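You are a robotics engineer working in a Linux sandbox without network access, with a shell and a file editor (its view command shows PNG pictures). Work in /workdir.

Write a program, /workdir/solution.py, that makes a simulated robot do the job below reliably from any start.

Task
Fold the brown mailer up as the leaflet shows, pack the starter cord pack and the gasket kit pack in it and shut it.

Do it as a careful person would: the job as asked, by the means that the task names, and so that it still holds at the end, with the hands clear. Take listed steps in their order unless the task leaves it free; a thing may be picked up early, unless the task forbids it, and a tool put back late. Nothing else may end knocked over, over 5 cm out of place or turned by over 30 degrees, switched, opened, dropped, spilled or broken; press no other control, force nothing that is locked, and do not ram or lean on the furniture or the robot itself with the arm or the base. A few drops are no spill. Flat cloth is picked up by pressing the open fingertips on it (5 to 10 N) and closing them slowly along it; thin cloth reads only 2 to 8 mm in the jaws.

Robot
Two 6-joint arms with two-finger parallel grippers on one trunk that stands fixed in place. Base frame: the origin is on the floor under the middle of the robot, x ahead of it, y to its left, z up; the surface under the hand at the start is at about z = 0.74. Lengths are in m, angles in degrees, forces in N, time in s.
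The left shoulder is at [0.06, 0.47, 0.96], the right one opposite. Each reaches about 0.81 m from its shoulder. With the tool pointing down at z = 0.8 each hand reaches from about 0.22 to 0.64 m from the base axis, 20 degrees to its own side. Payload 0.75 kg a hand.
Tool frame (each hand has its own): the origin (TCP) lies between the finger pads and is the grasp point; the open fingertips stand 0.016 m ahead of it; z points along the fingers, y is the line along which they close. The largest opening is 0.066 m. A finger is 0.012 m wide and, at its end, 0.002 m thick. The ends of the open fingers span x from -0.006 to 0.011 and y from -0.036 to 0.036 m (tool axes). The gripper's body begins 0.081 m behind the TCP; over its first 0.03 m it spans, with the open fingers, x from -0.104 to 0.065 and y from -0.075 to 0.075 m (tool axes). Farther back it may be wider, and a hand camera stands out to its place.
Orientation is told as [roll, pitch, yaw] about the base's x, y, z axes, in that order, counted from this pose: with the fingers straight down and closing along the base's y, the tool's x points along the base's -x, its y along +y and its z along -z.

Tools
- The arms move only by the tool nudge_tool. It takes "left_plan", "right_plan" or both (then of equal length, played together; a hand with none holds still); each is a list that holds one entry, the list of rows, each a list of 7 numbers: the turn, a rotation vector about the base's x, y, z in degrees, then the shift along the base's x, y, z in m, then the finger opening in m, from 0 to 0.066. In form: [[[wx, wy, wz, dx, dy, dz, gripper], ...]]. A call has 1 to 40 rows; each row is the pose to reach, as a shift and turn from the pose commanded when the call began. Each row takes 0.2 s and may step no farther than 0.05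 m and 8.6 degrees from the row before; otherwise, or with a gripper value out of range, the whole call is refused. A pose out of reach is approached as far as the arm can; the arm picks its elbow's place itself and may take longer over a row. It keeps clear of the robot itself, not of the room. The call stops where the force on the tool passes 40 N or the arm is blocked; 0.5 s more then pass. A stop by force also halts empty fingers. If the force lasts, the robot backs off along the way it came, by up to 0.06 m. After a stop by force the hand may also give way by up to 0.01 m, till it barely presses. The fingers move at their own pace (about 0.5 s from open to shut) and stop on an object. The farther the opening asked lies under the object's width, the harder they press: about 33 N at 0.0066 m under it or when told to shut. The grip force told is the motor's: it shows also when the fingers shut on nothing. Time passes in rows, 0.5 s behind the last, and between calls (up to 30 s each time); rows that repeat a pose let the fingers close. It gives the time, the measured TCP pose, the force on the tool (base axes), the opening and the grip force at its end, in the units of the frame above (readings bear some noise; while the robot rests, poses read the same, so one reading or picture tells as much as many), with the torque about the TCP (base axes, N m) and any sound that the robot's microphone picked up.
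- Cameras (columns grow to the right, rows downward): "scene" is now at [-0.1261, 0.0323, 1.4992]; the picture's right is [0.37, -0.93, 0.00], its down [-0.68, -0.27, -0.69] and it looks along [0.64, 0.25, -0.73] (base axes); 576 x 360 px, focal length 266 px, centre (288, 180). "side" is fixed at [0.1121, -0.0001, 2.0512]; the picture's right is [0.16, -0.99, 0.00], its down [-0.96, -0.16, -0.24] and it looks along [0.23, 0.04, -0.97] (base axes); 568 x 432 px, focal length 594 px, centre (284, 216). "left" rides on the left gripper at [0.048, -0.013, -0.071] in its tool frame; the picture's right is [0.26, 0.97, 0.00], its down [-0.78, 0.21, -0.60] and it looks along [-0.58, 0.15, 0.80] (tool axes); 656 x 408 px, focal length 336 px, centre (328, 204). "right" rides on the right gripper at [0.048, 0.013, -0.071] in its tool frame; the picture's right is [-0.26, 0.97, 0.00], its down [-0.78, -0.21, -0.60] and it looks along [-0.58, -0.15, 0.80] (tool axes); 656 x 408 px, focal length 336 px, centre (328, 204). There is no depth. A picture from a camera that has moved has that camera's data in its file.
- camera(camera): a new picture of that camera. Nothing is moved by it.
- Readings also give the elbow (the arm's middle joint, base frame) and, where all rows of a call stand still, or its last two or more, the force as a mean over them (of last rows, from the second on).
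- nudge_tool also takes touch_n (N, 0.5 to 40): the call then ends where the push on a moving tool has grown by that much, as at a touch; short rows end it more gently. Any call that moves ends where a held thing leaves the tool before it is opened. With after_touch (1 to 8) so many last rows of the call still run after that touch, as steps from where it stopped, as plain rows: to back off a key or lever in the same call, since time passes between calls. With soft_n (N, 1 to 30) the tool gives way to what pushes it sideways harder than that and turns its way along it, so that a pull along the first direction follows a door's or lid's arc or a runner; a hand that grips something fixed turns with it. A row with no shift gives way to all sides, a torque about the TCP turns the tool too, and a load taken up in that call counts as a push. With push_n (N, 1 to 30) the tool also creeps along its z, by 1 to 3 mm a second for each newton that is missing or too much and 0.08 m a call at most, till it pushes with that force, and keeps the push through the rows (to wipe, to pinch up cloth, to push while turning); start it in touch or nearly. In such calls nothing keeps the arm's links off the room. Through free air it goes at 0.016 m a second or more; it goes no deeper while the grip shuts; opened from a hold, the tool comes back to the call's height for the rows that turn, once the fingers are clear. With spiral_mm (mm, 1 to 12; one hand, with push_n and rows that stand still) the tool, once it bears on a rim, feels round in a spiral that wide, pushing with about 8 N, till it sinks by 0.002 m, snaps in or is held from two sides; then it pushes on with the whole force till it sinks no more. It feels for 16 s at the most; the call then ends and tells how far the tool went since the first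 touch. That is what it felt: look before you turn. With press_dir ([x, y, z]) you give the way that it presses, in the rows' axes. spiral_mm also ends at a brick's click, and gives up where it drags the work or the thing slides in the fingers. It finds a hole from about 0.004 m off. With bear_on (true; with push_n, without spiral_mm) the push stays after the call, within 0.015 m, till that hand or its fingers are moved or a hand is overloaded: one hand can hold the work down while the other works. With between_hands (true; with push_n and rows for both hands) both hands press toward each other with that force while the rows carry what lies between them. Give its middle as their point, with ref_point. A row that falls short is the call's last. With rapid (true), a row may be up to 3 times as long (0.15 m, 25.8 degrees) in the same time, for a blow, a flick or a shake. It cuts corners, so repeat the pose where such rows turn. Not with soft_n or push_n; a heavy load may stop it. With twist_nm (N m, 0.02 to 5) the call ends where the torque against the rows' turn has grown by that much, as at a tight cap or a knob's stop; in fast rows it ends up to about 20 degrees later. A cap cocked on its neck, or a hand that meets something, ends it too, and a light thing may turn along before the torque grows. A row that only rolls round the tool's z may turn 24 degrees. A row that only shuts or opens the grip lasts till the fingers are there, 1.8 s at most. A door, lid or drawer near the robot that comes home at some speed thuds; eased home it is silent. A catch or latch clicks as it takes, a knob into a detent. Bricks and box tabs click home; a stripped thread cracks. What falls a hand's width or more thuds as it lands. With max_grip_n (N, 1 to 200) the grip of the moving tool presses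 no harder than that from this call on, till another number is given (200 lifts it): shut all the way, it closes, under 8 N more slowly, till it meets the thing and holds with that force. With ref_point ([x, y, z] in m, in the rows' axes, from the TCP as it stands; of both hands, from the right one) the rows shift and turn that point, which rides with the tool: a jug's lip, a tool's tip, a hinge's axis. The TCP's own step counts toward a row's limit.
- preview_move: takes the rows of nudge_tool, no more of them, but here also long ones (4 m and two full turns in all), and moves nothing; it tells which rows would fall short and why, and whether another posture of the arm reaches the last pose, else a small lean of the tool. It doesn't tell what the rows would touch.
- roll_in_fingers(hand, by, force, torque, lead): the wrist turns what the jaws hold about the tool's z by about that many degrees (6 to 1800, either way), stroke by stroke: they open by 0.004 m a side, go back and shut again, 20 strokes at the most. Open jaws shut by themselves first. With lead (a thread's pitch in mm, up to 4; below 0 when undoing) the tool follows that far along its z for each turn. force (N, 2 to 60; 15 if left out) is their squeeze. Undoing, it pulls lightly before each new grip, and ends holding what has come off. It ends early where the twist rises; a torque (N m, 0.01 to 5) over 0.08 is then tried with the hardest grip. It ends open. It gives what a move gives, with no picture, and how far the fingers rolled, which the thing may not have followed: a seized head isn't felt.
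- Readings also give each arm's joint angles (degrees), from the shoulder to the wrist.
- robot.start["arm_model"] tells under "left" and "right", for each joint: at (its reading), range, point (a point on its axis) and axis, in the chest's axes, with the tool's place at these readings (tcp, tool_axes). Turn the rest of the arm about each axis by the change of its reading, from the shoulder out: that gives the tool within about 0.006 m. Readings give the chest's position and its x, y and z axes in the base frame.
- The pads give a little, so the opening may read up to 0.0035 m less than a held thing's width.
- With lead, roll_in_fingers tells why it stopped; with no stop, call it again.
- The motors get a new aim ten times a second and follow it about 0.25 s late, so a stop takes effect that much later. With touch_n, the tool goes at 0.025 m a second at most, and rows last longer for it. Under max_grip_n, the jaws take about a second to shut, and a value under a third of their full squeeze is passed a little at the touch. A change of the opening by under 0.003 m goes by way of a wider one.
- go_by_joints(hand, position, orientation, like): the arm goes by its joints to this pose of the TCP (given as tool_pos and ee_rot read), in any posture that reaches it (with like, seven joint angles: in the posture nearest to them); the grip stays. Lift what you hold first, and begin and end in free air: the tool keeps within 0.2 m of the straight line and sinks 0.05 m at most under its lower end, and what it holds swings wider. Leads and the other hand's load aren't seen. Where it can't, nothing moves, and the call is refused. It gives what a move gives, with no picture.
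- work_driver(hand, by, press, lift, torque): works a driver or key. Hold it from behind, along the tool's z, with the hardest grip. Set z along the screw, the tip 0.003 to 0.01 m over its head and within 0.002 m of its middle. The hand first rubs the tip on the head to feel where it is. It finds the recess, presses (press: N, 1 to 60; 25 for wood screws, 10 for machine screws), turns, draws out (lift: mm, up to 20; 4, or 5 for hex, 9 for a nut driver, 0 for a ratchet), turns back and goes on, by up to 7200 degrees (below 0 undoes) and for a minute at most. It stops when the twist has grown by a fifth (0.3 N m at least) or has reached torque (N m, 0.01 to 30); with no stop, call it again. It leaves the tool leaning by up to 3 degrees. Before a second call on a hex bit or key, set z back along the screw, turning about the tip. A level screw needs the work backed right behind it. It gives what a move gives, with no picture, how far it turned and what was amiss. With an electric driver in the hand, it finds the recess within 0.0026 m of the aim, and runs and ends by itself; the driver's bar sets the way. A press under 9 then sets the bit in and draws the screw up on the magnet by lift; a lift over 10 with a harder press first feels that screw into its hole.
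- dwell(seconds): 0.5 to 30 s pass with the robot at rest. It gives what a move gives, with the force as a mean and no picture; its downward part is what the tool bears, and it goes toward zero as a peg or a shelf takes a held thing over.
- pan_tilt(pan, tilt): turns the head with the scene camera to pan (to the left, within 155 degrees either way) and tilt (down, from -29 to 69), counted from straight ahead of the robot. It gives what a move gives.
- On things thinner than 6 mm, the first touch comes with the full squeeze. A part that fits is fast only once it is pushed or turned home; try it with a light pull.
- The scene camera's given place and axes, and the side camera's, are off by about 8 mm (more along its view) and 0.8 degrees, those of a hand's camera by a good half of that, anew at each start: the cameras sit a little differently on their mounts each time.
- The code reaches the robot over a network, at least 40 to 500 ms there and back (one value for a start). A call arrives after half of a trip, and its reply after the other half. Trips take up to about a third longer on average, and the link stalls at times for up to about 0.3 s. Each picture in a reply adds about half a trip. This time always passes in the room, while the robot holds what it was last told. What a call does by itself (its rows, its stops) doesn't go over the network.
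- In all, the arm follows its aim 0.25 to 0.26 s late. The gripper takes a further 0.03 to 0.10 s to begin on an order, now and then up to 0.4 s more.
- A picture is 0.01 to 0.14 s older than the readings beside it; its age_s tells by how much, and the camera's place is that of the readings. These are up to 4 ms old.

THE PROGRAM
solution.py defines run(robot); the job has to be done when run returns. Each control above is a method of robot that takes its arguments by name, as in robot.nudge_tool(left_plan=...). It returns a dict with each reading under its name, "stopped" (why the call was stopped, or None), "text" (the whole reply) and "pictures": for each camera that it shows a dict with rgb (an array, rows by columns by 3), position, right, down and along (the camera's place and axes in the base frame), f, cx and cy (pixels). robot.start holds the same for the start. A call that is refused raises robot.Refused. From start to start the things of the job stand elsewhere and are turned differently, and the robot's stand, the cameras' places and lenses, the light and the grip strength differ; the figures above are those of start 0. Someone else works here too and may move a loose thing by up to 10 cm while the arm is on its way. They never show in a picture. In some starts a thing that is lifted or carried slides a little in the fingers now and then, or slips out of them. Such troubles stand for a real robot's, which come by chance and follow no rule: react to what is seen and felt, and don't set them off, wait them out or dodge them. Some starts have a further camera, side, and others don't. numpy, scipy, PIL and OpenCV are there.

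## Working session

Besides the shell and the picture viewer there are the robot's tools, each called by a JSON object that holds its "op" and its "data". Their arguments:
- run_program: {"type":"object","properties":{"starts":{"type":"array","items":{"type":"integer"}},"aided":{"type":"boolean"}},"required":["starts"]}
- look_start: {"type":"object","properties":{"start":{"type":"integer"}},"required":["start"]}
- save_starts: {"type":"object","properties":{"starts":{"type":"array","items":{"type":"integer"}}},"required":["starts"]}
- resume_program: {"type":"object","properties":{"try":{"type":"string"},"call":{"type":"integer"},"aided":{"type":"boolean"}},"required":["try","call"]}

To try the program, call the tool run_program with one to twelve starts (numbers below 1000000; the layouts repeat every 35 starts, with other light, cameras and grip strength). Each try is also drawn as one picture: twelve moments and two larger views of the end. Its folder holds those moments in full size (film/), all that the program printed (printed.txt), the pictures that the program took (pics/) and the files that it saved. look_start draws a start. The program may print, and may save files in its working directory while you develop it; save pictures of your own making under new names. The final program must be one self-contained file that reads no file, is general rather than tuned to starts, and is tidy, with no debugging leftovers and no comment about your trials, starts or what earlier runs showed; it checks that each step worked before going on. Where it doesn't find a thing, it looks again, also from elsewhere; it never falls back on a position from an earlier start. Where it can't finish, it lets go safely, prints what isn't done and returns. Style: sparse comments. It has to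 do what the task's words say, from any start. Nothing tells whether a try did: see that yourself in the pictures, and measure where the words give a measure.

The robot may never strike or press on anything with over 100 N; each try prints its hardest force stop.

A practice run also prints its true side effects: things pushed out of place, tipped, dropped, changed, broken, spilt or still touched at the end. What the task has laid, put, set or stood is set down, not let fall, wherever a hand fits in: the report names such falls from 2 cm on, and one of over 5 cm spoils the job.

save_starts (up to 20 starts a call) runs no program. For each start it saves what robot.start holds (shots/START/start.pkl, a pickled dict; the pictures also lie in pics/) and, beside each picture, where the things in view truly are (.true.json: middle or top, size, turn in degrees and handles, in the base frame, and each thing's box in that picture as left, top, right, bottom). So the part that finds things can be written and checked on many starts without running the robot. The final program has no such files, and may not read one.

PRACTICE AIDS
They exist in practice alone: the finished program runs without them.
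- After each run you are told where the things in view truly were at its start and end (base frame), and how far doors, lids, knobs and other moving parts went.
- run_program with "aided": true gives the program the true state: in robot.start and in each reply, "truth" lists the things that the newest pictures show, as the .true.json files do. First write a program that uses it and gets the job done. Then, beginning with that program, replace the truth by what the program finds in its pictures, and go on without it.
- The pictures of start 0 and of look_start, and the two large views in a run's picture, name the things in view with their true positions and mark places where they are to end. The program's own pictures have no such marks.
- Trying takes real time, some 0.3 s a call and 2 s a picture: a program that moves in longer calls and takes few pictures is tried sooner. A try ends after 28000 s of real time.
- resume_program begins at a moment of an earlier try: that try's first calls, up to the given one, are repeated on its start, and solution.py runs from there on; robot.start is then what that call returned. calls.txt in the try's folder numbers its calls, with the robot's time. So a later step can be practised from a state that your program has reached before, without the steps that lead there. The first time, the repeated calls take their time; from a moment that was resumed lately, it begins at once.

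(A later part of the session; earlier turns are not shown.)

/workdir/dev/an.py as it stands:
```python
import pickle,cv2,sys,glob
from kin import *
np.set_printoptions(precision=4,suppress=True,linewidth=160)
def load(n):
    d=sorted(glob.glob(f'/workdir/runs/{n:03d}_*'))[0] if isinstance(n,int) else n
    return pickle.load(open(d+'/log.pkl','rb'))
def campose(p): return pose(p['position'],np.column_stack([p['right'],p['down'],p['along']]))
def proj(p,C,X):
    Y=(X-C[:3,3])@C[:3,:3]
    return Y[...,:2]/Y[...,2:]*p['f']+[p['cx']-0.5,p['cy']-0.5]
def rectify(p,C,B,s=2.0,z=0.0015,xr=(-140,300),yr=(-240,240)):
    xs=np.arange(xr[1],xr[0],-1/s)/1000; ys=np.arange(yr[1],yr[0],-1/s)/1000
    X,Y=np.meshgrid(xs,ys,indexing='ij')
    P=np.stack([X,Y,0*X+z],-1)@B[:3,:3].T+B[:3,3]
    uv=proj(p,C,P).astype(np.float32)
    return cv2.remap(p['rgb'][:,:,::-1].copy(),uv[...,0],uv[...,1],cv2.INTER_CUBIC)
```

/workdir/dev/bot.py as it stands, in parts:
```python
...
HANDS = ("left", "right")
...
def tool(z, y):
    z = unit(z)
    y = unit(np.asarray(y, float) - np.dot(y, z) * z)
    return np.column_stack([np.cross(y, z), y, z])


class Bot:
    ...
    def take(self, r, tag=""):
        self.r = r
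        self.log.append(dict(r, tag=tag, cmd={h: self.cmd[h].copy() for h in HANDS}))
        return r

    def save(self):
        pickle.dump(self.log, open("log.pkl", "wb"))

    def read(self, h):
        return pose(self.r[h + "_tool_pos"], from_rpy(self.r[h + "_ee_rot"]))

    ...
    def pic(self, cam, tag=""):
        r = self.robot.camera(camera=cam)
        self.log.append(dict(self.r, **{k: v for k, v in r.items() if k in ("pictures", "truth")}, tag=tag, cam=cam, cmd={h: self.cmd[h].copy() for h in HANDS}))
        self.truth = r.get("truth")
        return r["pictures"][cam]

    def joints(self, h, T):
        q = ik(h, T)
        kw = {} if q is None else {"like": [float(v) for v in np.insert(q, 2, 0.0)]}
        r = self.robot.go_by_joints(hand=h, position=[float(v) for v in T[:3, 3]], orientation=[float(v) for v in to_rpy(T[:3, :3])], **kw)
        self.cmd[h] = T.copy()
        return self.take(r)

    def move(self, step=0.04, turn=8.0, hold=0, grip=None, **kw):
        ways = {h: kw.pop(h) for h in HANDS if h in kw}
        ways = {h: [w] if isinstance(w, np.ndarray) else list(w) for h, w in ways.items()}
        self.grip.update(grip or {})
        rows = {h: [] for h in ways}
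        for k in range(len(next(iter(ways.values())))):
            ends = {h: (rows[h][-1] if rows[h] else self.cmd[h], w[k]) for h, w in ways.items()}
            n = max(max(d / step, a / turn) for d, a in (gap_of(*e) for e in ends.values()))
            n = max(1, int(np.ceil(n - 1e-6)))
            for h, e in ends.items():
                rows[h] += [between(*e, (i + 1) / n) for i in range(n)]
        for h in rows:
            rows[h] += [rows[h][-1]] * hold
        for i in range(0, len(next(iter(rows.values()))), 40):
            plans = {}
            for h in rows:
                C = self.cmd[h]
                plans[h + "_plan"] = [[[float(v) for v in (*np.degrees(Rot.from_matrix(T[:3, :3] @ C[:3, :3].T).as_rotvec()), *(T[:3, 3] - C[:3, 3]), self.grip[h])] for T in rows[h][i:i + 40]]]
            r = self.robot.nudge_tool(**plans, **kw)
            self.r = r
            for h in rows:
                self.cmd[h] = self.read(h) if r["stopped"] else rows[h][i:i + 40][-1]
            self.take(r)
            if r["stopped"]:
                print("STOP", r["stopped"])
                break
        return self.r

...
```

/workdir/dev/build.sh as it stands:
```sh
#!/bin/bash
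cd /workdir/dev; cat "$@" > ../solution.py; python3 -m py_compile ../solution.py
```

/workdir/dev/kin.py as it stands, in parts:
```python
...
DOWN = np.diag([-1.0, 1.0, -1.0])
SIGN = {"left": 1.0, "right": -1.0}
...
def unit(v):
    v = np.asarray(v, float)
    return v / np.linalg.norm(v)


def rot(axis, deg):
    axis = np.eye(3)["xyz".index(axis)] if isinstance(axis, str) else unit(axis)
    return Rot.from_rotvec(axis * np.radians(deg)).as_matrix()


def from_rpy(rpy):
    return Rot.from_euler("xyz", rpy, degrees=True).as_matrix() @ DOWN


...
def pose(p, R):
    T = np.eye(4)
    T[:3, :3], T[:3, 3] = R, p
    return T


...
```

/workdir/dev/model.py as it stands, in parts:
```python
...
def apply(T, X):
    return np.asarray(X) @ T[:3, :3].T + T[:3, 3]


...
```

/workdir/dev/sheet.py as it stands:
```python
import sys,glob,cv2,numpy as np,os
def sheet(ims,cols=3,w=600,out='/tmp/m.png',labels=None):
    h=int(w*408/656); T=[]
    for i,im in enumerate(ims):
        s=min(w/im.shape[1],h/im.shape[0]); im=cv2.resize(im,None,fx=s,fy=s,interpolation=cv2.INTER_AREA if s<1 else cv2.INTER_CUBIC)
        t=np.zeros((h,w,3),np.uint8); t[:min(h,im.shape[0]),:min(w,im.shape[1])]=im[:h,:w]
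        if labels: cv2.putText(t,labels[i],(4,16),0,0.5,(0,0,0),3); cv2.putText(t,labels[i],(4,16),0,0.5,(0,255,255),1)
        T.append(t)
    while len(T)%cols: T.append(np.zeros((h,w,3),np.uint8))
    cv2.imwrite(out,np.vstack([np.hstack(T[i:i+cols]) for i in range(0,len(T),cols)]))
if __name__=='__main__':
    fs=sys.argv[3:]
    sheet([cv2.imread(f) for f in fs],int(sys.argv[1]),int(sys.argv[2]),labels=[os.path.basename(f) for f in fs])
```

{"op": "run_program", "data": {"starts": [0], "aided": true}}

```text
start 0: the program ran to its end; ended at 80 s after 54 calls; force stops 3, the hardest at 40 N; side effects: none; picture: runs/005_start0/film.png
truly, at the start (base frame, m): brown mailer middle [0.335, -0.009, 0.741], turned -92.0 degrees; starter cord pack middle [0.386, 0.281, 0.749], turned 69.0 degrees; brown mailer inside top [0.339, -0.009, 0.743], turned -92.0 degrees; gasket kit pack middle [0.473, -0.213, 0.749], turned 4.0 degrees; brown mailer left inner wall middle [0.341, 0.185, 0.741], turned to 0.0 degrees (shut 90.0, open 0.0); brown mailer left wall top middle [0.34, 0.151, 0.741], turned to 0.0 degrees (shut 90.0, open 0.0); brown mailer right outer wall middle [0.331, -0.134, 0.741], turned to -0.0 degrees (shut 90.0, open 0.0); brown mailer left outer wall middle [0.339, 0.116, 0.741], turned to -0.0 degrees (shut 90.0, open 0.0); brown mailer right wall top middle [0.33, -0.169, 0.741], turned to 0.0 degrees (shut 90.0, open 0.0); brown mailer left back ear middle [0.425, 0.103, 0.741], turned to 0.0 degrees (shut 90.0, open 0.0); brown mailer right back ear middle [0.418, -0.127, 0.741], turned to 0.0 degrees (shut 90.0, open 0.0); brown mailer right front ear middle [0.245, -0.121, 0.741], turned to -0.0 degrees (shut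 90.0, open 0.0); brown mailer right inner wall middle [0.329, -0.203, 0.741], turned to 0.0 degrees (shut 90.0, open 0.0); brown mailer left front ear middle [0.252, 0.109, 0.741], turned to -0.0 degrees (shut 90.0, open 0.0); brown mailer back wall middle [0.423, -0.012, 0.741], turned to -0.0 degrees (shut 90.0, open 0.0); brown mailer front wall middle [0.247, -0.006, 0.741], turned to 0.0 degrees (shut 90.0, open 0.0)
truly, at the end (base frame, m): brown mailer middle [0.368, -0.017, 0.741], turned -92.0 degrees; starter cord pack middle [0.386, 0.281, 0.749], turned 69.0 degrees; brown mailer inside top [0.372, -0.017, 0.743], turned -92.0 degrees; gasket kit pack middle [0.473, -0.213, 0.749], turned 4.0 degrees; brown mailer left outer wall middle [0.373, 0.108, 0.742], turned to 0.0 degrees (shut 90.0, open 0.0); brown mailer front wall middle [0.28, -0.013, 0.742], turned to 0.2 degrees (shut 90.0, open 0.0); brown mailer left front ear middle [0.286, 0.102, 0.742], turned to 0.2 degrees (shut 90.0, open 0.0); brown mailer back wall middle [0.456, -0.02, 0.742], turned to 0.0 degrees (shut 90.0, open 0.0); brown mailer left wall top middle [0.375, 0.143, 0.742], turned to -0.0 degrees (shut 90.0, open 0.0); brown mailer left back ear middle [0.459, 0.095, 0.742], turned to 0.2 degrees (shut 90.0, open 0.0); brown mailer left inner wall middle [0.376, 0.177, 0.742], turned to -0.0 degrees (shut 90.0, open 0.0); brown mailer right outer wall middle [0.363, -0.142, 0.742], turned to 0.0 degrees (shut 90.0, open 0.0); brown mailer lid middle [0.542, -0.024, 0.742], turned to -0.0 degrees (shut 90.0, open 0.0); brown mailer left lid wing middle [0.547, 0.081, 0.742], turned to 0.1 degrees (shut 90.0, open 0.0); brown mailer right front ear middle [0.277, -0.128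, 0.742], turned to 0.0 degrees (shut 90.0, open 0.0); brown mailer right back ear middle [0.45, -0.135, 0.742], turned to 0.4 degrees (shut 90.0, open 0.0)
truly, parts that move: brown mailer left inner wall turns from 90 (shut) to 0 (open) degrees: 0 at the start, 0 to 0 on the way, -0 at the end; brown mailer left wall top turns from 90 (shut) to 0 (open) degrees: 0 at the start, 0 to 0 on the way, -0 at the end; brown mailer right outer wall turns from 90 (shut) to 0 (open) degrees: -0 at the start, -0 to 0.5 on the way, 0 at the end; brown mailer left outer wall turns from 90 (shut) to 0 (open) degrees: -0 at the start, -0 to 0.2 on the way, 0 at the end; brown mailer right wall top turns from 90 (shut) to 0 (open) degrees: 0 at the start, 0 to 0 on the way, 0 at the end; brown mailer left back ear turns from 90 (shut) to 0 (open) degrees: 0 at the start, 0 to 0.2 on the way, 0.2 at the end; brown mailer right back ear turns from 90 (shut) to 0 (open) degrees: 0 at the start, 0 to 0.4 on the way, 0.4 at the end; brown mailer right front ear turns from 90 (shut) to 0 (open) degrees: -0 at the start, -0 to -0 on the way, 0 at the end
5 left t 60.3 pos [0.3306, 0.0348, 0.7595] err [-4.4  4.8 -5.5] [ 1.1  0.9 -0. ] F [-6.5, 9.7, 4.1] gap 0.0
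0.760 left t 61.5 pos [0.3315, 0.0335, 0.7583] err [-3.5  3.5 -1.7] [ 0.8  0.6 -0.1] F [-5.5, 7.5, 7.3] gap 0.0
0.755 left t 62.8 pos [0.3326, 0.0319, 0.758] err [-2.4  1.9  3. ] [ 0.4  0.4 -0. ] F [-6.2, 10.7, 12.2] gap 0.0
0.750 left t 64.0 pos [0.3337, 0.03, 0.7578] err [-1.3  0.   7.8] [-0.1  0.2  0. ] F [-8.4, 11.0, 16.5] gap 0.0
0.745 left t 65.3 pos [0.3349, 0.0281, 0.7578] err [-0.1 -1.9 12.8] [-0.6  0.  -0.1] F [-9.4, 11.9, 21.1] gap 0.0
0.740 left t 66.6 pos [0.337, 0.0258, 0.7577] err [ 2.  -4.2 17.7] [-1.1 -0.4 -0. ] F [-9.9, 14.6, 25.9] gap 0.0
STOP stopped in row 3 (left hand): the force on the tool passed its limit at 40 N (the readings are from after the stop); the commanded pose is now the measured one
0.735 left t 67.7 pos [0.3377, 0.0228, 0.7607] err [0. 0. 0.] [0. 0. 0.] F [1.4, -1.2, 0.2] gap 0.0
0.730 left t 68.9 pos [0.3396, 0.0212, 0.7579] err [ 4.6 -8.8 27.9] [-2.5 -1.1 -0.1] F [-3.9, 6.6, 26.8] gap 0.0
STOP stopped in row 3 (left hand): the force on the tool passed its limit at 40 N (the readings are from after the stop); the commanded pose is now the measured one
0.725 left t 70.1 pos [0.3403, 0.0205, 0.7584] err [0. 0. 0.] [0. 0. 0.] F [-1.3, 3.5, 4.2] gap 0.0
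0.720 left t 71.3 pos [0.3424, 0.0178, 0.7578] err [  7.4 -12.2  37.8] [-3.2 -1.7  0.3] F [-10.6, 16.1, 32.3] gap 0.0
STOP stopped in row 3 (left hand): the force on the tool passed its limit at 40 N (the readings are from after the stop); the commanded pose is now the measured one
0.715 left t 72.5 pos [0.3435, 0.0167, 0.7584] err [0. 0. 0.] [0. 0. 0.] F [-0.6, 3.2, 4.0] gap 0.0
x0.340 left t 73.7 pos [0.3432, 0.0178, 0.7578] err [  3.2 -12.2  22.8] [-2.9 -1.5  0.4] F [-5.9, 3.3, 13.0] gap 0.0
({}, [([0.347, -0.023, 0.741], -91.0, 0)])
x0.345 left t 75.0 pos [0.3435, 0.0176, 0.7577] err [ -1.5 -12.4  22.7] [-2.4 -0.8 -0. ] F [-11.8, 8.4, 17.6] gap 0.0
({}, [([0.347, -0.023, 0.741], -91.0, 0)])
x0.350 left t 76.2 pos [0.3458, 0.0173, 0.7578] err [ -4.2 -12.7  22.8] [-2.3 -0.7 -0.5] F [-13.7, 9.8, 18.8] gap 0.0
({}, [([0.35, -0.023, 0.741], -92.0, 0)])
x0.360 left t 77.5 pos [0.3548, 0.017, 0.7576] err [ -5.2 -13.   22.6] [-2.3 -0.8 -0.7] F [-13.3, 9.5, 17.9] gap 0.0
({}, [([0.358, -0.023, 0.741], -92.0, 0)])
x0.370 left t 78.7 pos [0.3651, 0.0171, 0.7579] err [ -4.9 -12.9  22.9] [-2.2 -0.8 -0.7] F [-13.6, 9.3, 18.7] gap 0.0
({}, [([0.368, -0.023, 0.741], -92.0, 0)])
```

```bash
cd /workdir/dev && ls ../runs/005_start0/pics/*.png | xargs -n1 basename | tr '\n' ' '; python3 sheet.py 3 656 $(ls ../runs/005_start0/pics/*right.png | tail -n 3) $(ls ../runs/005_start0/pics/*left.png | tail -n 3)
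```

```text
000_left.png 000_right.png 000_scene.png 000_side.png 007_left.png 009_left.png 012_left.png 014_left.png 019_right.png 022_right.png 024_right.png 026_right.png 033_right.png 035_right.png 038_right.png 043_side.png 
```

View /tmp/m.png

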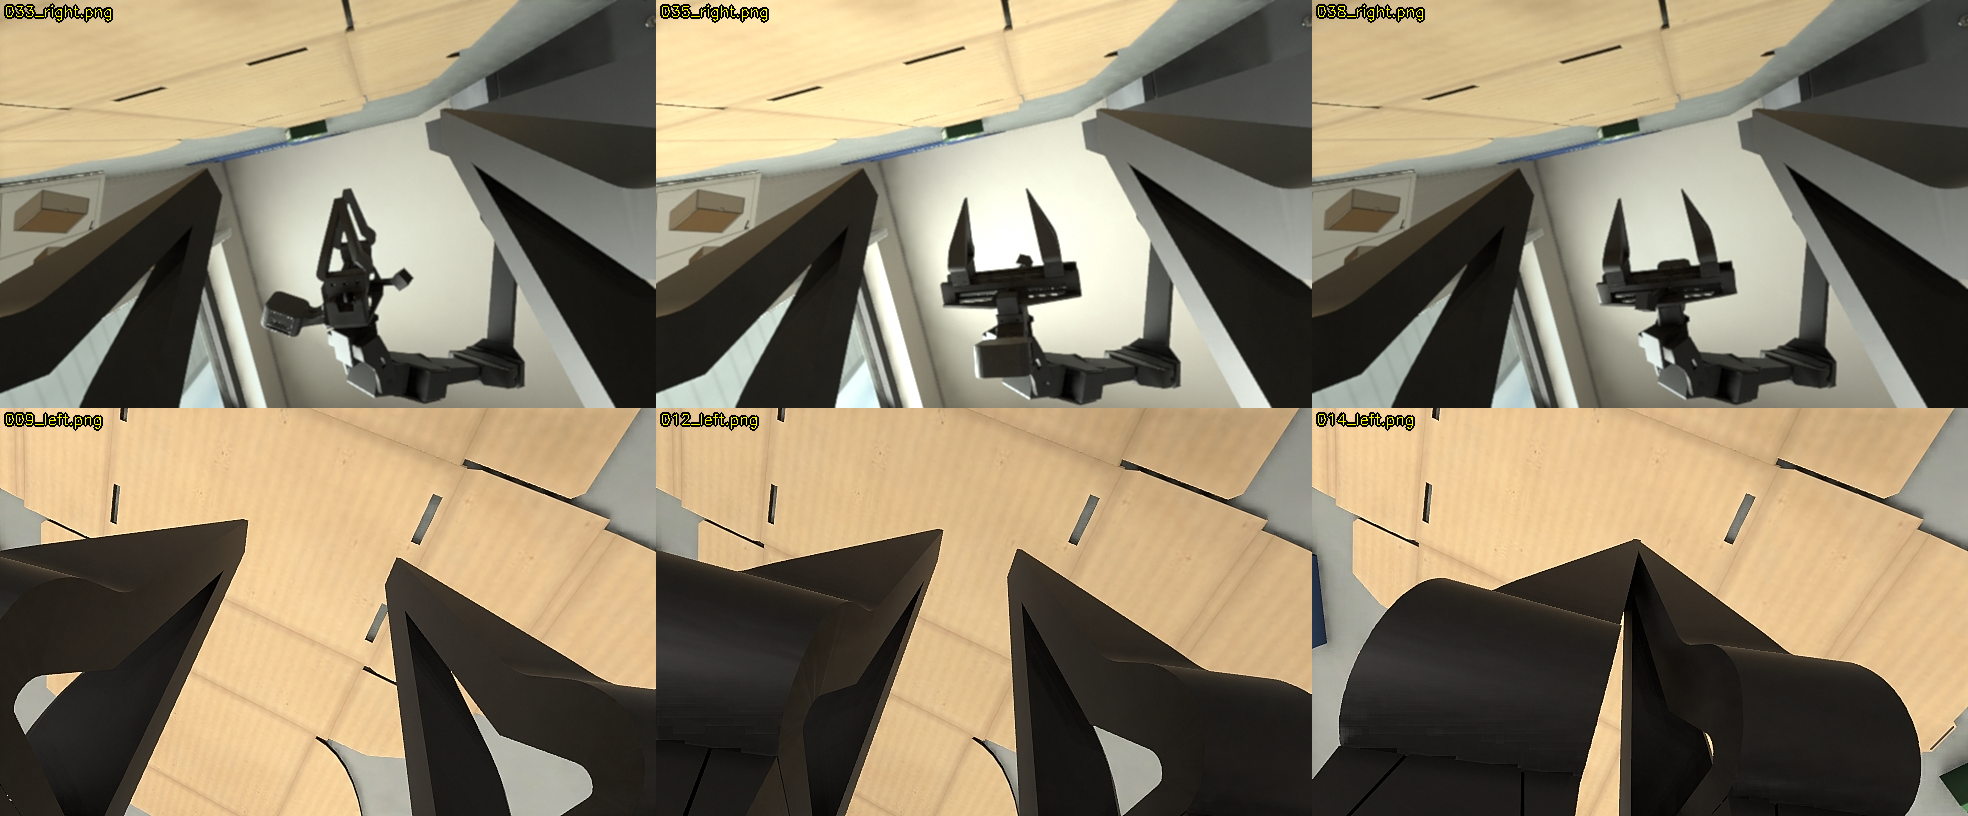

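```bash
cd /workdir/dev && cat > t3.py <<'E'
from an import *
L=[e for e in load(5) if e.get('tag')=='prof']
ims=[]
for e,ax,off in ((L[0],0,-0.035),(L[1],1,0),(L[2],1,0)):
    p=e['pictures']['right']; T=pose(e['left_tool_pos'],from_rpy(e['left_ee_rot']))
    s=2.5
    a=np.arange(-130,110,1/s)/1000; z=np.arange(-220,40,1/s)/1000
    Z,A=np.meshgrid(z,a,indexing='ij')
    P=np.stack([A,0*A+off,Z] if ax==0 else [0*A,A,Z],-1)@T[:3,:3].T+T[:3,3]
    uv=proj(p,campose(p),P).astype(np.float32)
    im=cv2.remap(p['rgb'][:,:,::-1].copy(),uv[...,0],uv[...,1],cv2.INTER_CUBIC)
    im=(255*(im/255.)**0.55).astype(np.uint8)
    for v in range(-120,110,20):
        cv2.line(im,(int((v+130)*s),0),(int((v+130)*s),999),(0,0,255) if v==0 else (255,160,0),1); cv2.putText(im,str(v),(int((v+130)*s)+2,640),0,0.4,(0,0,0))
    for v in range(-200,40,20):
        cv2.line(im,(0,int((v+220)*s)),(999,int((v+220)*s)),(0,0,255) if v==0 else (255,160,0),1); cv2.putText(im,str(v),(2,int((v+220)*s)-2),0,0.4,(0,0,0))
    ims.append(im)
cv2.imwrite('/tmp/m.png',np.hstack(ims))
E
python3 t3.py
```

```text
(no output)
```

View /tmp/m.png

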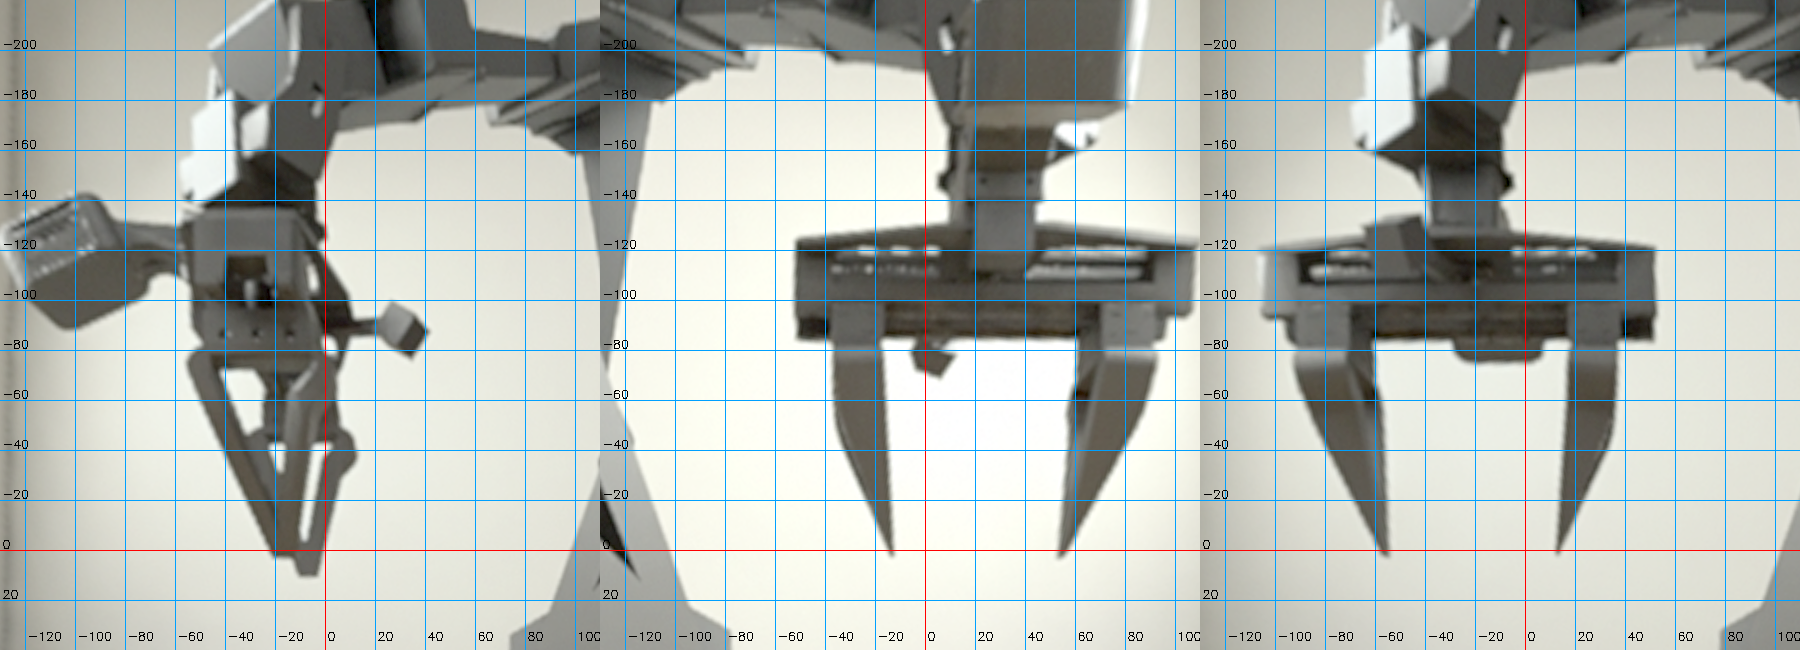

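```bash
cd /workdir/dev && cat > ex.py <<'E'

import builtins
_out = open('out.txt', 'w')
def print(*a, **k):
    builtins.print(*a, **k, file=_out, flush=True)
SHORT = {'front wall':'front','back wall':'back','lid':'lid','tuck flap':'tuck'}
for _s,_S in (('left','L'),('right','R')):
    SHORT.update({_s+' front ear':'fear'+_S,_s+' back ear':'bear'+_S,_s+' outer wall':'outer'+_S,_s+' wall top':'top'+_S,_s+' inner wall':'inner'+_S,_s+' lid wing':'wing'+_S})
def angs(r):
    return {SHORT[t['name'][13:]]:t['now'] for t in r.get('truth') or [] if 'now' in t}
def box(r):
    t=[t for t in r['truth'] if t['name']=='brown mailer'][0]
    return t
def boxT(r):
    t=box(r); return pose([*t['centre'][:2],0.7415],rot('z',t['yaw']+90))
def st(b,h,tag='',keys=None):
    r=b.r; t=box(r); A=angs(r)
    d=(b.read(h)[:3,3]-b.cmd[h][:3,3])*1000
    print(tag,h[0],'tcp',(np.array(r[h+'_tool_pos'])*1000).round(1),'err',d.round(0),'F',np.round(r[h+'_ft_force']),'box',t['centre'],t['yaw'],t['tilt'],' '.join(f'{k}={v:.0f}' for k,v in sorted(A.items()) if abs(v)>0.7 and (keys is None or k in keys)), r.get('sound') or '')
def at_tip(p,R,gap=0.0,finger=0):
    return pose(np.asarray(p)-R@[0.002,finger*(gap/2+0.001),0.016],R)
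def lean(direction,tilt,spin=0):
    d=unit([direction[0],direction[1],0]); t=np.radians(tilt)
    z=d*np.sin(t)+np.array([0,0,-np.cos(t)])
    return tool(z,-d*np.cos(t)-np.array([0,0,np.sin(t)]))@rot('z',spin)
E
cat > e3.py <<'E'
def run(robot):
    b = Bot(robot)
    park = {h: pose([0.3, 0.35*SIGN[h], 1.0], DOWN) for h in HANDS}
    for h in HANDS: b.joints(h, park[h])
    b.take(robot.pan_tilt(pan=0, tilt=55)); b.pic('side')
    B=boxT(robot.start)
    Rr=lean([0,1],25,180)
    b.move(right=at_tip(apply(B,[0,-0.04,0.05]),Rr),grip={'right':0})
    b.move(right=at_tip(apply(B,[0,-0.04,-0.015]),Rr),step=0.01); st(b,'right','hold')
    for tilt,gap,spin,press in [(55,0.066,0,0.003),(55,0.066,0,0.010),(35,0.066,0,0.003),(10,0.066,0,0.003),(45,0,90,0.003)]:
        print('---',tilt,gap,spin,press)
        B=boxT(b.r)
        R=lean(B[:3,:3]@[0,-1,0],tilt,spin)
        f=1 if spin==0 else 0
        P=lambda y,z:at_tip(apply(B,[0,y,z]),R,gap,f)
        b.move(left=P(0.25,0.05),grip={'left':gap})
        b.move(left=P(0.25,-press),step=0.01); st(b,'left','down')
        for y in (0.23,0.222,0.216,0.21):
            b.move(left=P(y,-press),step=0.005); st(b,'left',f'y{y}')
        b.pic('left')
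        for z in (0.005,0.012,0.02,0.03):
            b.move(left=P(0.21,z),step=0.004); st(b,'left',f'z{z}')
        b.move(left=P(0.25,0.03)); st(b,'left','off')
    b.save()
E
./build.sh kin.py bot.py model.py ex.py e3.py
```

```text
(no output)
```

{"op": "run_program", "data": {"starts": [4], "aided": true}}

```text
start 4: the program ran to its end; ended at 96 s after 66 calls; force stops 19, the hardest at 54 N; side effects: none; picture: runs/006_start4/film.png
truly, at the start (base frame, m): brown mailer middle [0.304, -0.021, 0.741], turned -88.0 degrees; starter cord pack middle [0.364, 0.355, 0.749], turned -8.0 degrees; brown mailer inside top [0.308, -0.021, 0.743], turned -88.0 degrees; gasket kit pack middle [0.498, -0.245, 0.749], turned 27.0 degrees; brown mailer left back ear middle [0.386, 0.097, 0.741], turned to 0.0 degrees (shut 90.0, open 0.0); brown mailer left inner wall middle [0.296, 0.173, 0.741], turned to 0.0 degrees (shut 90.0, open 0.0); brown mailer left wall top middle [0.297, 0.139, 0.741], turned to 0.0 degrees (shut 90.0, open 0.0); brown mailer left outer wall middle [0.299, 0.104, 0.741], turned to -0.0 degrees (shut 90.0, open 0.0); brown mailer left lid wing middle [0.474, 0.091, 0.741], turned to 0.0 degrees (shut 90.0, open 0.0); brown mailer right outer wall middle [0.309, -0.146, 0.741], turned to -0.0 degrees (shut 90.0, open 0.0); brown mailer right front ear middle [0.222, -0.14, 0.741], turned to -0.0 degrees (shut 90.0, open 0.0); brown mailer left front ear middle [0.213, 0.09, 0.741], turned to -0.0 degrees (shut 90.0, open 0.0); brown mailer front wall middle [0.217, -0.025, 0.741], turned to 0.0 degrees (shut 90.0, open 0.0); brown mailer back wall middle [0.392, -0.017, 0.741], turned to -0.0 degrees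 (shut 90.0, open 0.0); brown mailer right wall top middle [0.311, -0.181, 0.741], turned to 0.0 degrees (shut 90.0, open 0.0); brown mailer right back ear middle [0.396, -0.132, 0.741], turned to 0.0 degrees (shut 90.0, open 0.0)
truly, at the end (base frame, m): brown mailer middle [0.32, -0.069, 0.742], turned -82.0 degrees; starter cord pack middle [0.364, 0.355, 0.749], turned -8.0 degrees; brown mailer inside top [0.324, -0.068, 0.743], turned -82.0 degrees; gasket kit pack middle [0.498, -0.245, 0.749], turned 27.0 degrees; brown mailer front wall middle [0.233, -0.08, 0.742], turned to 0.3 degrees (shut 90.0, open 0.0); brown mailer left inner wall middle [0.295, 0.124, 0.742], turned to -0.0 degrees (shut 90.0, open 0.0); brown mailer back wall middle [0.408, -0.057, 0.742], turned to -0.0 degrees (shut 90.0, open 0.0); brown mailer left wall top middle [0.299, 0.09, 0.742], turned to -0.0 degrees (shut 90.0, open 0.0); brown mailer left outer wall middle [0.304, 0.055, 0.742], turned to 0.0 degrees (shut 90.0, open 0.0); brown mailer right outer wall middle [0.337, -0.193, 0.742], turned to 0.0 degrees (shut 90.0, open 0.0); brown mailer left front ear middle [0.219, 0.034, 0.742], turned to 0.0 degrees (shut 90.0, open 0.0); brown mailer right front ear middle [0.25, -0.194, 0.742], turned to 0.0 degrees (shut 90.0, open 0.0); brown mailer left back ear middle [0.391, 0.057, 0.742], turned to 0.1 degrees (shut 90.0, open 0.0); brown mailer right back ear middle [0.421, -0.171, 0.742], turned to 0.0 degrees (shut 90.0, open 0.0); brown mailer right wall top middle [0.341, -0.227, 0.742], turned to 0.0 degrees (shut 90.0, open 0.0); brown mailer lid middle [0.493, -0.046, 0.742], turned to 0.0 degrees (shut 90.0, open 0.0)
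truly, parts that move: brown mailer left back ear turns from 90 (shut) to 0 (open) degrees: 0 at the start, 0 to 0.1 on the way, 0.1 at the end; brown mailer left inner wall turns from 90 (shut) to 0 (open) degrees: 0 at the start, 0 to 0 on the way, -0 at the end; brown mailer left wall top turns from 90 (shut) to 0 (open) degrees: 0 at the start, 0 to 0 on the way, -0 at the end; brown mailer left outer wall turns from 90 (shut) to 0 (open) degrees: -0 at the start, -0 to 0.1 on the way, 0 at the end; brown mailer left lid wing turns from 90 (shut) to 0 (open) degrees: 0 at the start, 0 to 0 on the way, 0 at the end; brown mailer right outer wall turns from 90 (shut) to 0 (open) degrees: -0 at the start, -0 to 0.5 on the way, 0 at the end; brown mailer right front ear turns from 90 (shut) to 0 (open) degrees: -0 at the start, -0 to -0 on the way, 0 at the end; brown mailer left front ear turns from 90 (shut) to 0 (open) degrees: -0 at the start, -0 to -0 on the way, 0 at the end
```

```bash
cd /workdir; cat $(ls -d runs/* | tail -1)/out.txt
```

```text
STOP stopped in row 7 (right hand): the force on the tool passed its limit at 40 N (the readings are from after the stop); the commanded pose is now the measured one
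hold r tcp [309.9 -61.5 767.4] err [0. 0. 0.] F [ 1.  3. -1.] box [0.308, -0.013, 0.741] -88.0 0  
--- 55 0.066 0 0.003
STOP stopped in row 6 (left hand): the force on the tool passed its limit at 52 N (the readings are from after the stop); the commanded pose is now the measured one
down l tcp [298.1 231.5 784.4] err [0. 0. 0.] F [-2.  1.  5.] box [0.308, -0.013, 0.741] -88.0 0  
STOP stopped in row 5 (left hand): the force on the tool passed its limit at 40 N (the readings are from after the stop); the commanded pose is now the measured one
y0.23 l tcp [300.7 226.5 785. ] err [0. 0. 0.] F [ 0. -1.  1.] box [0.308, -0.013, 0.741] -88.0 0  
STOP stopped in row 5 (left hand): the force on the tool passed its limit at 40 N (the readings are from after the stop); the commanded pose is now the measured one
y0.222 l tcp [303.5 219.9 785.2] err [0. 0. 0.] F [-1. -1.  1.] box [0.308, -0.013, 0.741] -88.0 0  
STOP stopped in row 6 (left hand): the force on the tool passed its limit at 40 N (the readings are from after the stop); the commanded pose is now the measured one
y0.216 l tcp [306.2 208.7 785.2] err [0. 0. 0.] F [-1.  1.  2.] box [0.308, -0.013, 0.741] -88.0 0  
y0.21 l tcp [307.2 195.7 785. ] err [4. 5. 9.] F [-9. 18. 24.] box [0.312, -0.025, 0.742] -87.0 0  
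z0.005 l tcp [307.  194.1 785.2] err [4. 4. 2.] F [1. 4. 1.] box [0.312, -0.026, 0.742] -87.0 0  
z0.012 l tcp [302.9 193.6 785.6] err [ 0.  3. -5.] F [ 4. -0. -9.] box [0.312, -0.026, 0.742] -87.0 0  
z0.02 l tcp [302.5 193.4 792.5] err [-0.  3. -6.] F [  7.  -2. -10.] box [0.312, -0.026, 0.742] -87.0 0  
z0.03 l tcp [303.1 192.9 802.1] err [ 0.  2. -6.] F [ 6. -2. -9.] box [0.312, -0.026, 0.742] -87.0 0  
off l tcp [300.9 232.  800.3] err [-1.  1. -8.] F [  6.  -2. -10.] box [0.312, -0.026, 0.742] -87.0 0  
--- 55 0.066 0 0.01
STOP stopped in row 6 (left hand): the force on the tool passed its limit at 51 N (the readings are from after the stop); the commanded pose is now the measured one
down l tcp [300.1 220.5 784.6] err [0. 0. 0.] F [-1.  1.  4.] box [0.312, -0.026, 0.742] -87.0 0  
STOP stopped in row 5 (left hand): the force on the tool passed its limit at 43 N (the readings are from after the stop); the commanded pose is now the measured one
y0.23 l tcp [302.7 216.5 785. ] err [0. 0. 0.] F [0. 1. 4.] box [0.312, -0.026, 0.742] -87.0 0  
STOP stopped in row 5 (left hand): the force on the tool passed its limit at 40 N (the readings are from after the stop); the commanded pose is now the measured one
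y0.222 l tcp [304.  213.8 784.9] err [0. 0. 0.] F [-2. -0.  0.] box [0.312, -0.026, 0.742] -87.0 0  
STOP stopped in row 5 (left hand): the force on the tool passed its limit at 40 N (the readings are from after the stop); the commanded pose is now the measured one
y0.216 l tcp [306.1 209.  785.2] err [0. 0. 0.] F [-1. -2.  2.] box [0.312, -0.026, 0.742] -87.0 0  
STOP stopped in row 4 (left hand): the force on the tool passed its limit at 40 N (the readings are from after the stop); the commanded pose is now the measured one
y0.21 l tcp [307.8 205.8 785.1] err [0. 0. 0.] F [-2. -1.  1.] box [0.312, -0.026, 0.742] -87.0 0  
z0.005 l tcp [303.4 180.4 785.8] err [0. 3. 2.] F [-5.  6.  6.] box [0.315, -0.039, 0.742] -85.0 0  
z0.012 l tcp [302.9 180.3 785.6] err [-0.  3. -5.] F [ 3.  0. -5.] box [0.315, -0.039, 0.742] -85.0 0  
z0.02 l tcp [301.5 179.  791.2] err [-2.  2. -7.] F [ 3. -2. -9.] box [0.315, -0.039, 0.742] -85.0 0  
z0.03 l tcp [302.8 178.1 802.3] err [-1.  1. -6.] F [ 6. -3. -9.] box [0.315, -0.039, 0.742] -85.0 0  
off l tcp [299.8 216.3 803.9] err [-1. -1. -5.] F [ 6. -3. -9.] box [0.315, -0.039, 0.742] -85.0 0  
--- 35 0.066 0 0.003
down l tcp [297.7 192.5 778.5] err [1. 1. 7.] F [-12.  16.  28.] box [0.315, -0.039, 0.742] -85.0 0  
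STOP stopped in row 3 (left hand): the force on the tool passed its limit at 54 N (the readings are from after the stop); the commanded pose is now the measured one
y0.23 l tcp [297.2 191.5 778. ] err [0. 0. 0.] F [-8. 17. 22.] box [0.315, -0.039, 0.742] -85.0 0  
STOP stopped in row 6 (left hand): the force on the tool passed its limit at 40 N (the readings are from after the stop); the commanded pose is now the measured one
y0.222 l tcp [301.4 175.6 778.6] err [0. 0. 0.] F [-0.  0.  3.] box [0.315, -0.039, 0.742] -85.0 0  
STOP stopped in row 4 (left hand): the force on the tool passed its limit at 43 N (the readings are from after the stop); the commanded pose is now the measured one
y0.216 l tcp [301.6 174.2 778.5] err [0. 0. 0.] F [ 1. -1. -0.] box [0.315, -0.039, 0.742] -85.0 0  
STOP stopped in row 5 (left hand): the force on the tool passed its limit at 40 N (the readings are from after the stop); the commanded pose is now the measured one
y0.21 l tcp [303.1 160.8 778.7] err [0. 0. 0.] F [-1.  0.  2.] box [0.316, -0.043, 0.742] -85.0 0  
z0.005 l tcp [299.3 157.8 778.7] err [-1.  6. -0.] F [-4.  6.  2.] box [0.316, -0.045, 0.742] -85.0 0  
z0.012 l tcp [296.7 159.2 777.8] err [-4.  7. -8.] F [ 1.  0. -7.] box [0.316, -0.045, 0.742] -85.0 0  
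z0.02 l tcp [296.8 159.3 785.2] err [-4.  8. -9.] F [-0. -1. -7.] box [0.316, -0.045, 0.742] -85.0 0  
z0.03 l tcp [297.  158.6 795. ] err [-3.  7. -9.] F [ 2. -3. -6.] box [0.316, -0.045, 0.742] -85.0 0  
off l tcp [296.8 193.3 797.2] err [-0.  2. -7.] F [ 7. -6. -6.] box [0.316, -0.045, 0.742] -85.0 0  
--- 10 0.066 0 0.003
down l tcp [300.3 175.4 764.2] err [1. 2. 4.] F [ 2. -2.  4.] box [0.316, -0.045, 0.742] -85.0 0  
y0.23 l tcp [301.1 165.6 763.2] err [ 0. 12.  3.] F [-6. 13.  7.] box [0.316, -0.045, 0.742] -85.0 0  
y0.222 l tcp [301.8 155.9 763.6] err [ 0. 10.  3.] F [-6. 14.  8.] box [0.316, -0.045, 0.742] -85.0 0  
y0.216 l tcp [302.  146.7 763.5] err [0. 7. 3.] F [-6.  8.  8.] box [0.317, -0.053, 0.741] -84.0 0  
y0.21 l tcp [302.7 139.9 763.4] err [0. 6. 3.] F [-6.  9.  6.] box [0.318, -0.06, 0.742] -83.0 0  
z0.005 l tcp [300.5 141.8 763.3] err [-2.  8. -5.] F [-3.  4. -2.] box [0.319, -0.06, 0.742] -83.0 0  
z0.012 l tcp [298.3 144.1 763.6] err [ -4.  10. -12.] F [-1.  3. -7.] box [0.319, -0.06, 0.742] -83.0 0  
z0.02 l tcp [298.1 144.1 770.2] err [ -4.  10. -13.] F [-1.  1. -7.] box [0.319, -0.06, 0.742] -83.0 0  
z0.03 l tcp [298.4 143.9 779.9] err [ -4.  10. -13.] F [-1.  3. -8.] box [0.319, -0.06, 0.742] -83.0 0  
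off l tcp [296.1 176.8 787. ] err [-3.  3. -6.] F [ 6. -7. -5.] box [0.319, -0.06, 0.742] -83.0 0  
--- 45 0 90 0.003
STOP stopped in row 6 (left hand): the force on the tool passed its limit at 40 N (the readings are from after the stop); the commanded pose is now the measured one
down l tcp [286.9 200.2 765. ] err [0. 0. 0.] F [-1.  2.  3.] box [0.319, -0.06, 0.742] -83.0 0  
STOP stopped in row 5 (left hand): the force on the tool passed its limit at 42 N (the readings are from after the stop); the commanded pose is now the measured one
y0.23 l tcp [288.5 196.5 764.5] err [0. 0. 0.] F [-2.  0.  2.] box [0.319, -0.06, 0.742] -83.0 0  
STOP stopped in row 5 (left hand): the force on the tool passed its limit at 42 N (the readings are from after the stop); the commanded pose is now the measured one
y0.222 l tcp [291.1 190.4 764.8] err [0. 0. 0.] F [-2. -0.  1.] box [0.319, -0.06, 0.742] -83.0 0  
STOP stopped in row 5 (left hand): the force on the tool passed its limit at 40 N (the readings are from after the stop); the commanded pose is now the measured one
y0.216 l tcp [293.7 183.9 764.8] err [0. 0. 0.] F [-2. -0.  1.] box [0.319, -0.06, 0.742] -83.0 0  
STOP stopped in row 5 (left hand): the force on the tool passed its limit at 43 N (the readings are from after the stop); the commanded pose is now the measured one
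y0.21 l tcp [296.3 177.6 765.1] err [0. 0. 0.] F [-2.  4.  0.] box [0.319, -0.06, 0.742] -83.0 0  
z0.005 l tcp [294.  159.9 765.7] err [2. 2. 6.] F [-5.  8.  9.] box [0.32, -0.068, 0.742] -82.0 0  
z0.012 l tcp [293.3 159.7 765.3] err [ 1.  1. -1.] F [-0.  1. -1.] box [0.32, -0.069, 0.742] -82.0 0  
z0.02 l tcp [292.1 160.7 767.1] err [-0.  2. -7.] F [ 5. -2. -9.] box [0.32, -0.069, 0.742] -82.0 0  
z0.03 l tcp [292.4 159.9 777.2] err [ 0.  2. -7.] F [  7.  -4. -10.] box [0.32, -0.069, 0.742] -82.0 0  
off l tcp [285.4 196.3 779.6] err [-2. -2. -5.] F [ 6. -4. -9.] box [0.32, -0.069, 0.742] -82.0 0  
```

```bash
cd /workdir/dev && cat > e3.py <<'E'
def run(robot):
    b = Bot(robot)
    park = {h: pose([0.3, 0.35*SIGN[h], 1.0], DOWN) for h in HANDS}
    for h in HANDS: b.joints(h, park[h])
    b.take(robot.pan_tilt(pan=0, tilt=55)); b.pic('side')
    B=boxT(robot.start)
    Rr=lean([0,1],20,180)
    b.move(right=at_tip(apply(B,[0,-0.04,0.03]),Rr),grip={'right':0})
    b.move(right=b.cmd['right'],hold=10,push_n=15,press_dir=[0,0,-1],bear_on=True); st(b,'right','hold'); print(b.r['text'][:300])
    for tilt,gap,spin in [(55,0.066,0),(35,0.066,0),(10,0.066,0),(45,0,90)]:
        print('---',tilt,gap,spin)
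        B=boxT(b.r)
        R=lean(B[:3,:3]@[0,-1,0],tilt,spin)
        f=1 if spin==0 else 0
        P=lambda y,z:at_tip(apply(B,[0,y,z]),R,gap,f)
        b.move(left=P(0.25,0.05),grip={'left':gap})
        b.move(left=P(0.25,0.025)); st(b,'left','above')
        b.move(left=P(0.25,-0.01),touch_n=4); st(b,'left','down')
        z0=b.read('left')[2,3]-P(0,0)[2,3]
        print('z0',z0)
        for y in (0.235,0.225,0.218,0.211,0.204):
            b.move(left=P(y,z0+0.003),step=0.005); st(b,'left',f'y{y}')
        b.pic('left')
        for z in (0.01,0.018,0.026,0.035):
            b.move(left=P(0.204,z0+z),step=0.004); st(b,'left',f'z{z}')
        b.move(left=P(0.25,0.04)); st(b,'left','off')
    b.save()
E
sed -i 's/print("STOP", r\["stopped"\])/print("STOP", r["stopped"][:90])/' bot.py
./build.sh kin.py bot.py model.py ex.py e3.py
```

```text
(no output)
```

{"op": "run_program", "data": {"starts": [4], "aided": true}}

```text
start 4: the program ran to its end; ended at 84 s after 62 calls; force stops 1, the hardest at 40 N; side effects: none; picture: runs/007_start4/film.png
truly, at the start (base frame, m): brown mailer middle [0.304, -0.021, 0.741], turned -88.0 degrees; starter cord pack middle [0.364, 0.355, 0.749], turned -8.0 degrees; brown mailer inside top [0.308, -0.021, 0.743], turned -88.0 degrees; gasket kit pack middle [0.498, -0.245, 0.749], turned 27.0 degrees; brown mailer left back ear middle [0.386, 0.097, 0.741], turned to 0.0 degrees (shut 90.0, open 0.0); brown mailer left inner wall middle [0.296, 0.173, 0.741], turned to 0.0 degrees (shut 90.0, open 0.0); brown mailer left wall top middle [0.297, 0.139, 0.741], turned to 0.0 degrees (shut 90.0, open 0.0); brown mailer left outer wall middle [0.299, 0.104, 0.741], turned to -0.0 degrees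 (shut 90.0, open 0.0); brown mailer left lid wing middle [0.474, 0.091, 0.741], turned to 0.0 degrees (shut 90.0, open 0.0); brown mailer right outer wall middle [0.309, -0.146, 0.741], turned to -0.0 degrees (shut 90.0, open 0.0); brown mailer right front ear middle [0.222, -0.14, 0.741], turned to -0.0 degrees (shut 90.0, open 0.0); brown mailer left front ear middle [0.213, 0.09, 0.741], turned to -0.0 degrees (shut 90.0, open 0.0); brown mailer front wall middle [0.217, -0.025, 0.741], turned to 0.0 degrees (shut 90.0, open 0.0); brown mailer back wall middle [0.392, -0.017, 0.741], turned to -0.0 degrees (shut 90.0, open 0.0); brown mailer right wall top middle [0.311, -0.181, 0.741], turned to 0.0 degrees (shut 90.0, open 0.0); brown mailer right back ear middle [0.396, -0.132, 0.741], turned to 0.0 degrees (shut 90.0, open 0.0)
truly, at the end (base frame, m): brown mailer middle [0.312, -0.029, 0.742], turned -87.0 degrees; starter cord pack middle [0.364, 0.355, 0.749], turned -8.0 degrees; brown mailer inside top [0.316, -0.028, 0.743], turned -87.0 degrees; gasket kit pack middle [0.498, -0.245, 0.749], turned 27.0 degrees; brown mailer left inner wall middle [0.3, 0.165, 0.742], turned to -0.0 degrees (shut 90.0, open 0.0); brown mailer right outer wall middle [0.319, -0.153, 0.742], turned to 0.1 degrees (shut 90.0, open 0.0); brown mailer front wall middle [0.224, -0.034, 0.742], turned to 0.2 degrees (shut 90.0, open 0.0); brown mailer back wall middle [0.4, -0.023, 0.741], turned to -0.0 degrees (shut 90.0, open 0.0); brown mailer left wall top middle [0.302, 0.131, 0.742], turned to 0.0 degrees (shut 90.0, open 0.0); brown mailer right front ear middle [0.232, -0.148, 0.742], turned to 0.2 degrees (shut 90.0, open 0.0); brown mailer right wall top middle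 [0.321, -0.188, 0.742], turned to -0.0 degrees (shut 90.0, open 0.0); brown mailer right back ear middle [0.405, -0.138, 0.742], turned to 0.3 degrees (shut 90.0, open 0.0); brown mailer left outer wall middle [0.304, 0.096, 0.742], turned to 0.0 degrees (shut 90.0, open 0.0); brown mailer right inner wall middle [0.323, -0.222, 0.742], turned to -0.0 degrees (shut 90.0, open 0.0); brown mailer left front ear middle [0.218, 0.081, 0.742], turned to 0.0 degrees (shut 90.0, open 0.0); brown mailer left back ear middle [0.391, 0.091, 0.742], turned to 0.0 degrees (shut 90.0, open 0.0)
truly, parts that move: brown mailer left back ear turns from 90 (shut) to 0 (open) degrees: 0 at the start, 0 to 0 on the way, 0 at the end; brown mailer left inner wall turns from 90 (shut) to 0 (open) degrees: 0 at the start, -0.1 to 0 on the way, -0 at the end; brown mailer left wall top turns from 90 (shut) to 0 (open) degrees: 0 at the start, 0 to 0 on the way, 0 at the end; brown mailer left outer wall turns from 90 (shut) to 0 (open) degrees: -0 at the start, -0 to 0.1 on the way, 0 at the end; brown mailer left lid wing turns from 90 (shut) to 0 (open) degrees: 0 at the start, 0 to 0 on the way, 0 at the end; brown mailer right outer wall turns from 90 (shut) to 0 (open) degrees: -0 at the start, -0 to 0.6 on the way, 0.1 at the end; brown mailer right front ear turns from 90 (shut) to 0 (open) degrees: -0 at the start, -0 to 0.2 on the way, 0.2 at the end; brown mailer left front ear turns from 90 (shut) to 0 (open) degrees: -0 at the start, -0 to -0 on the way, 0 at the end
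```

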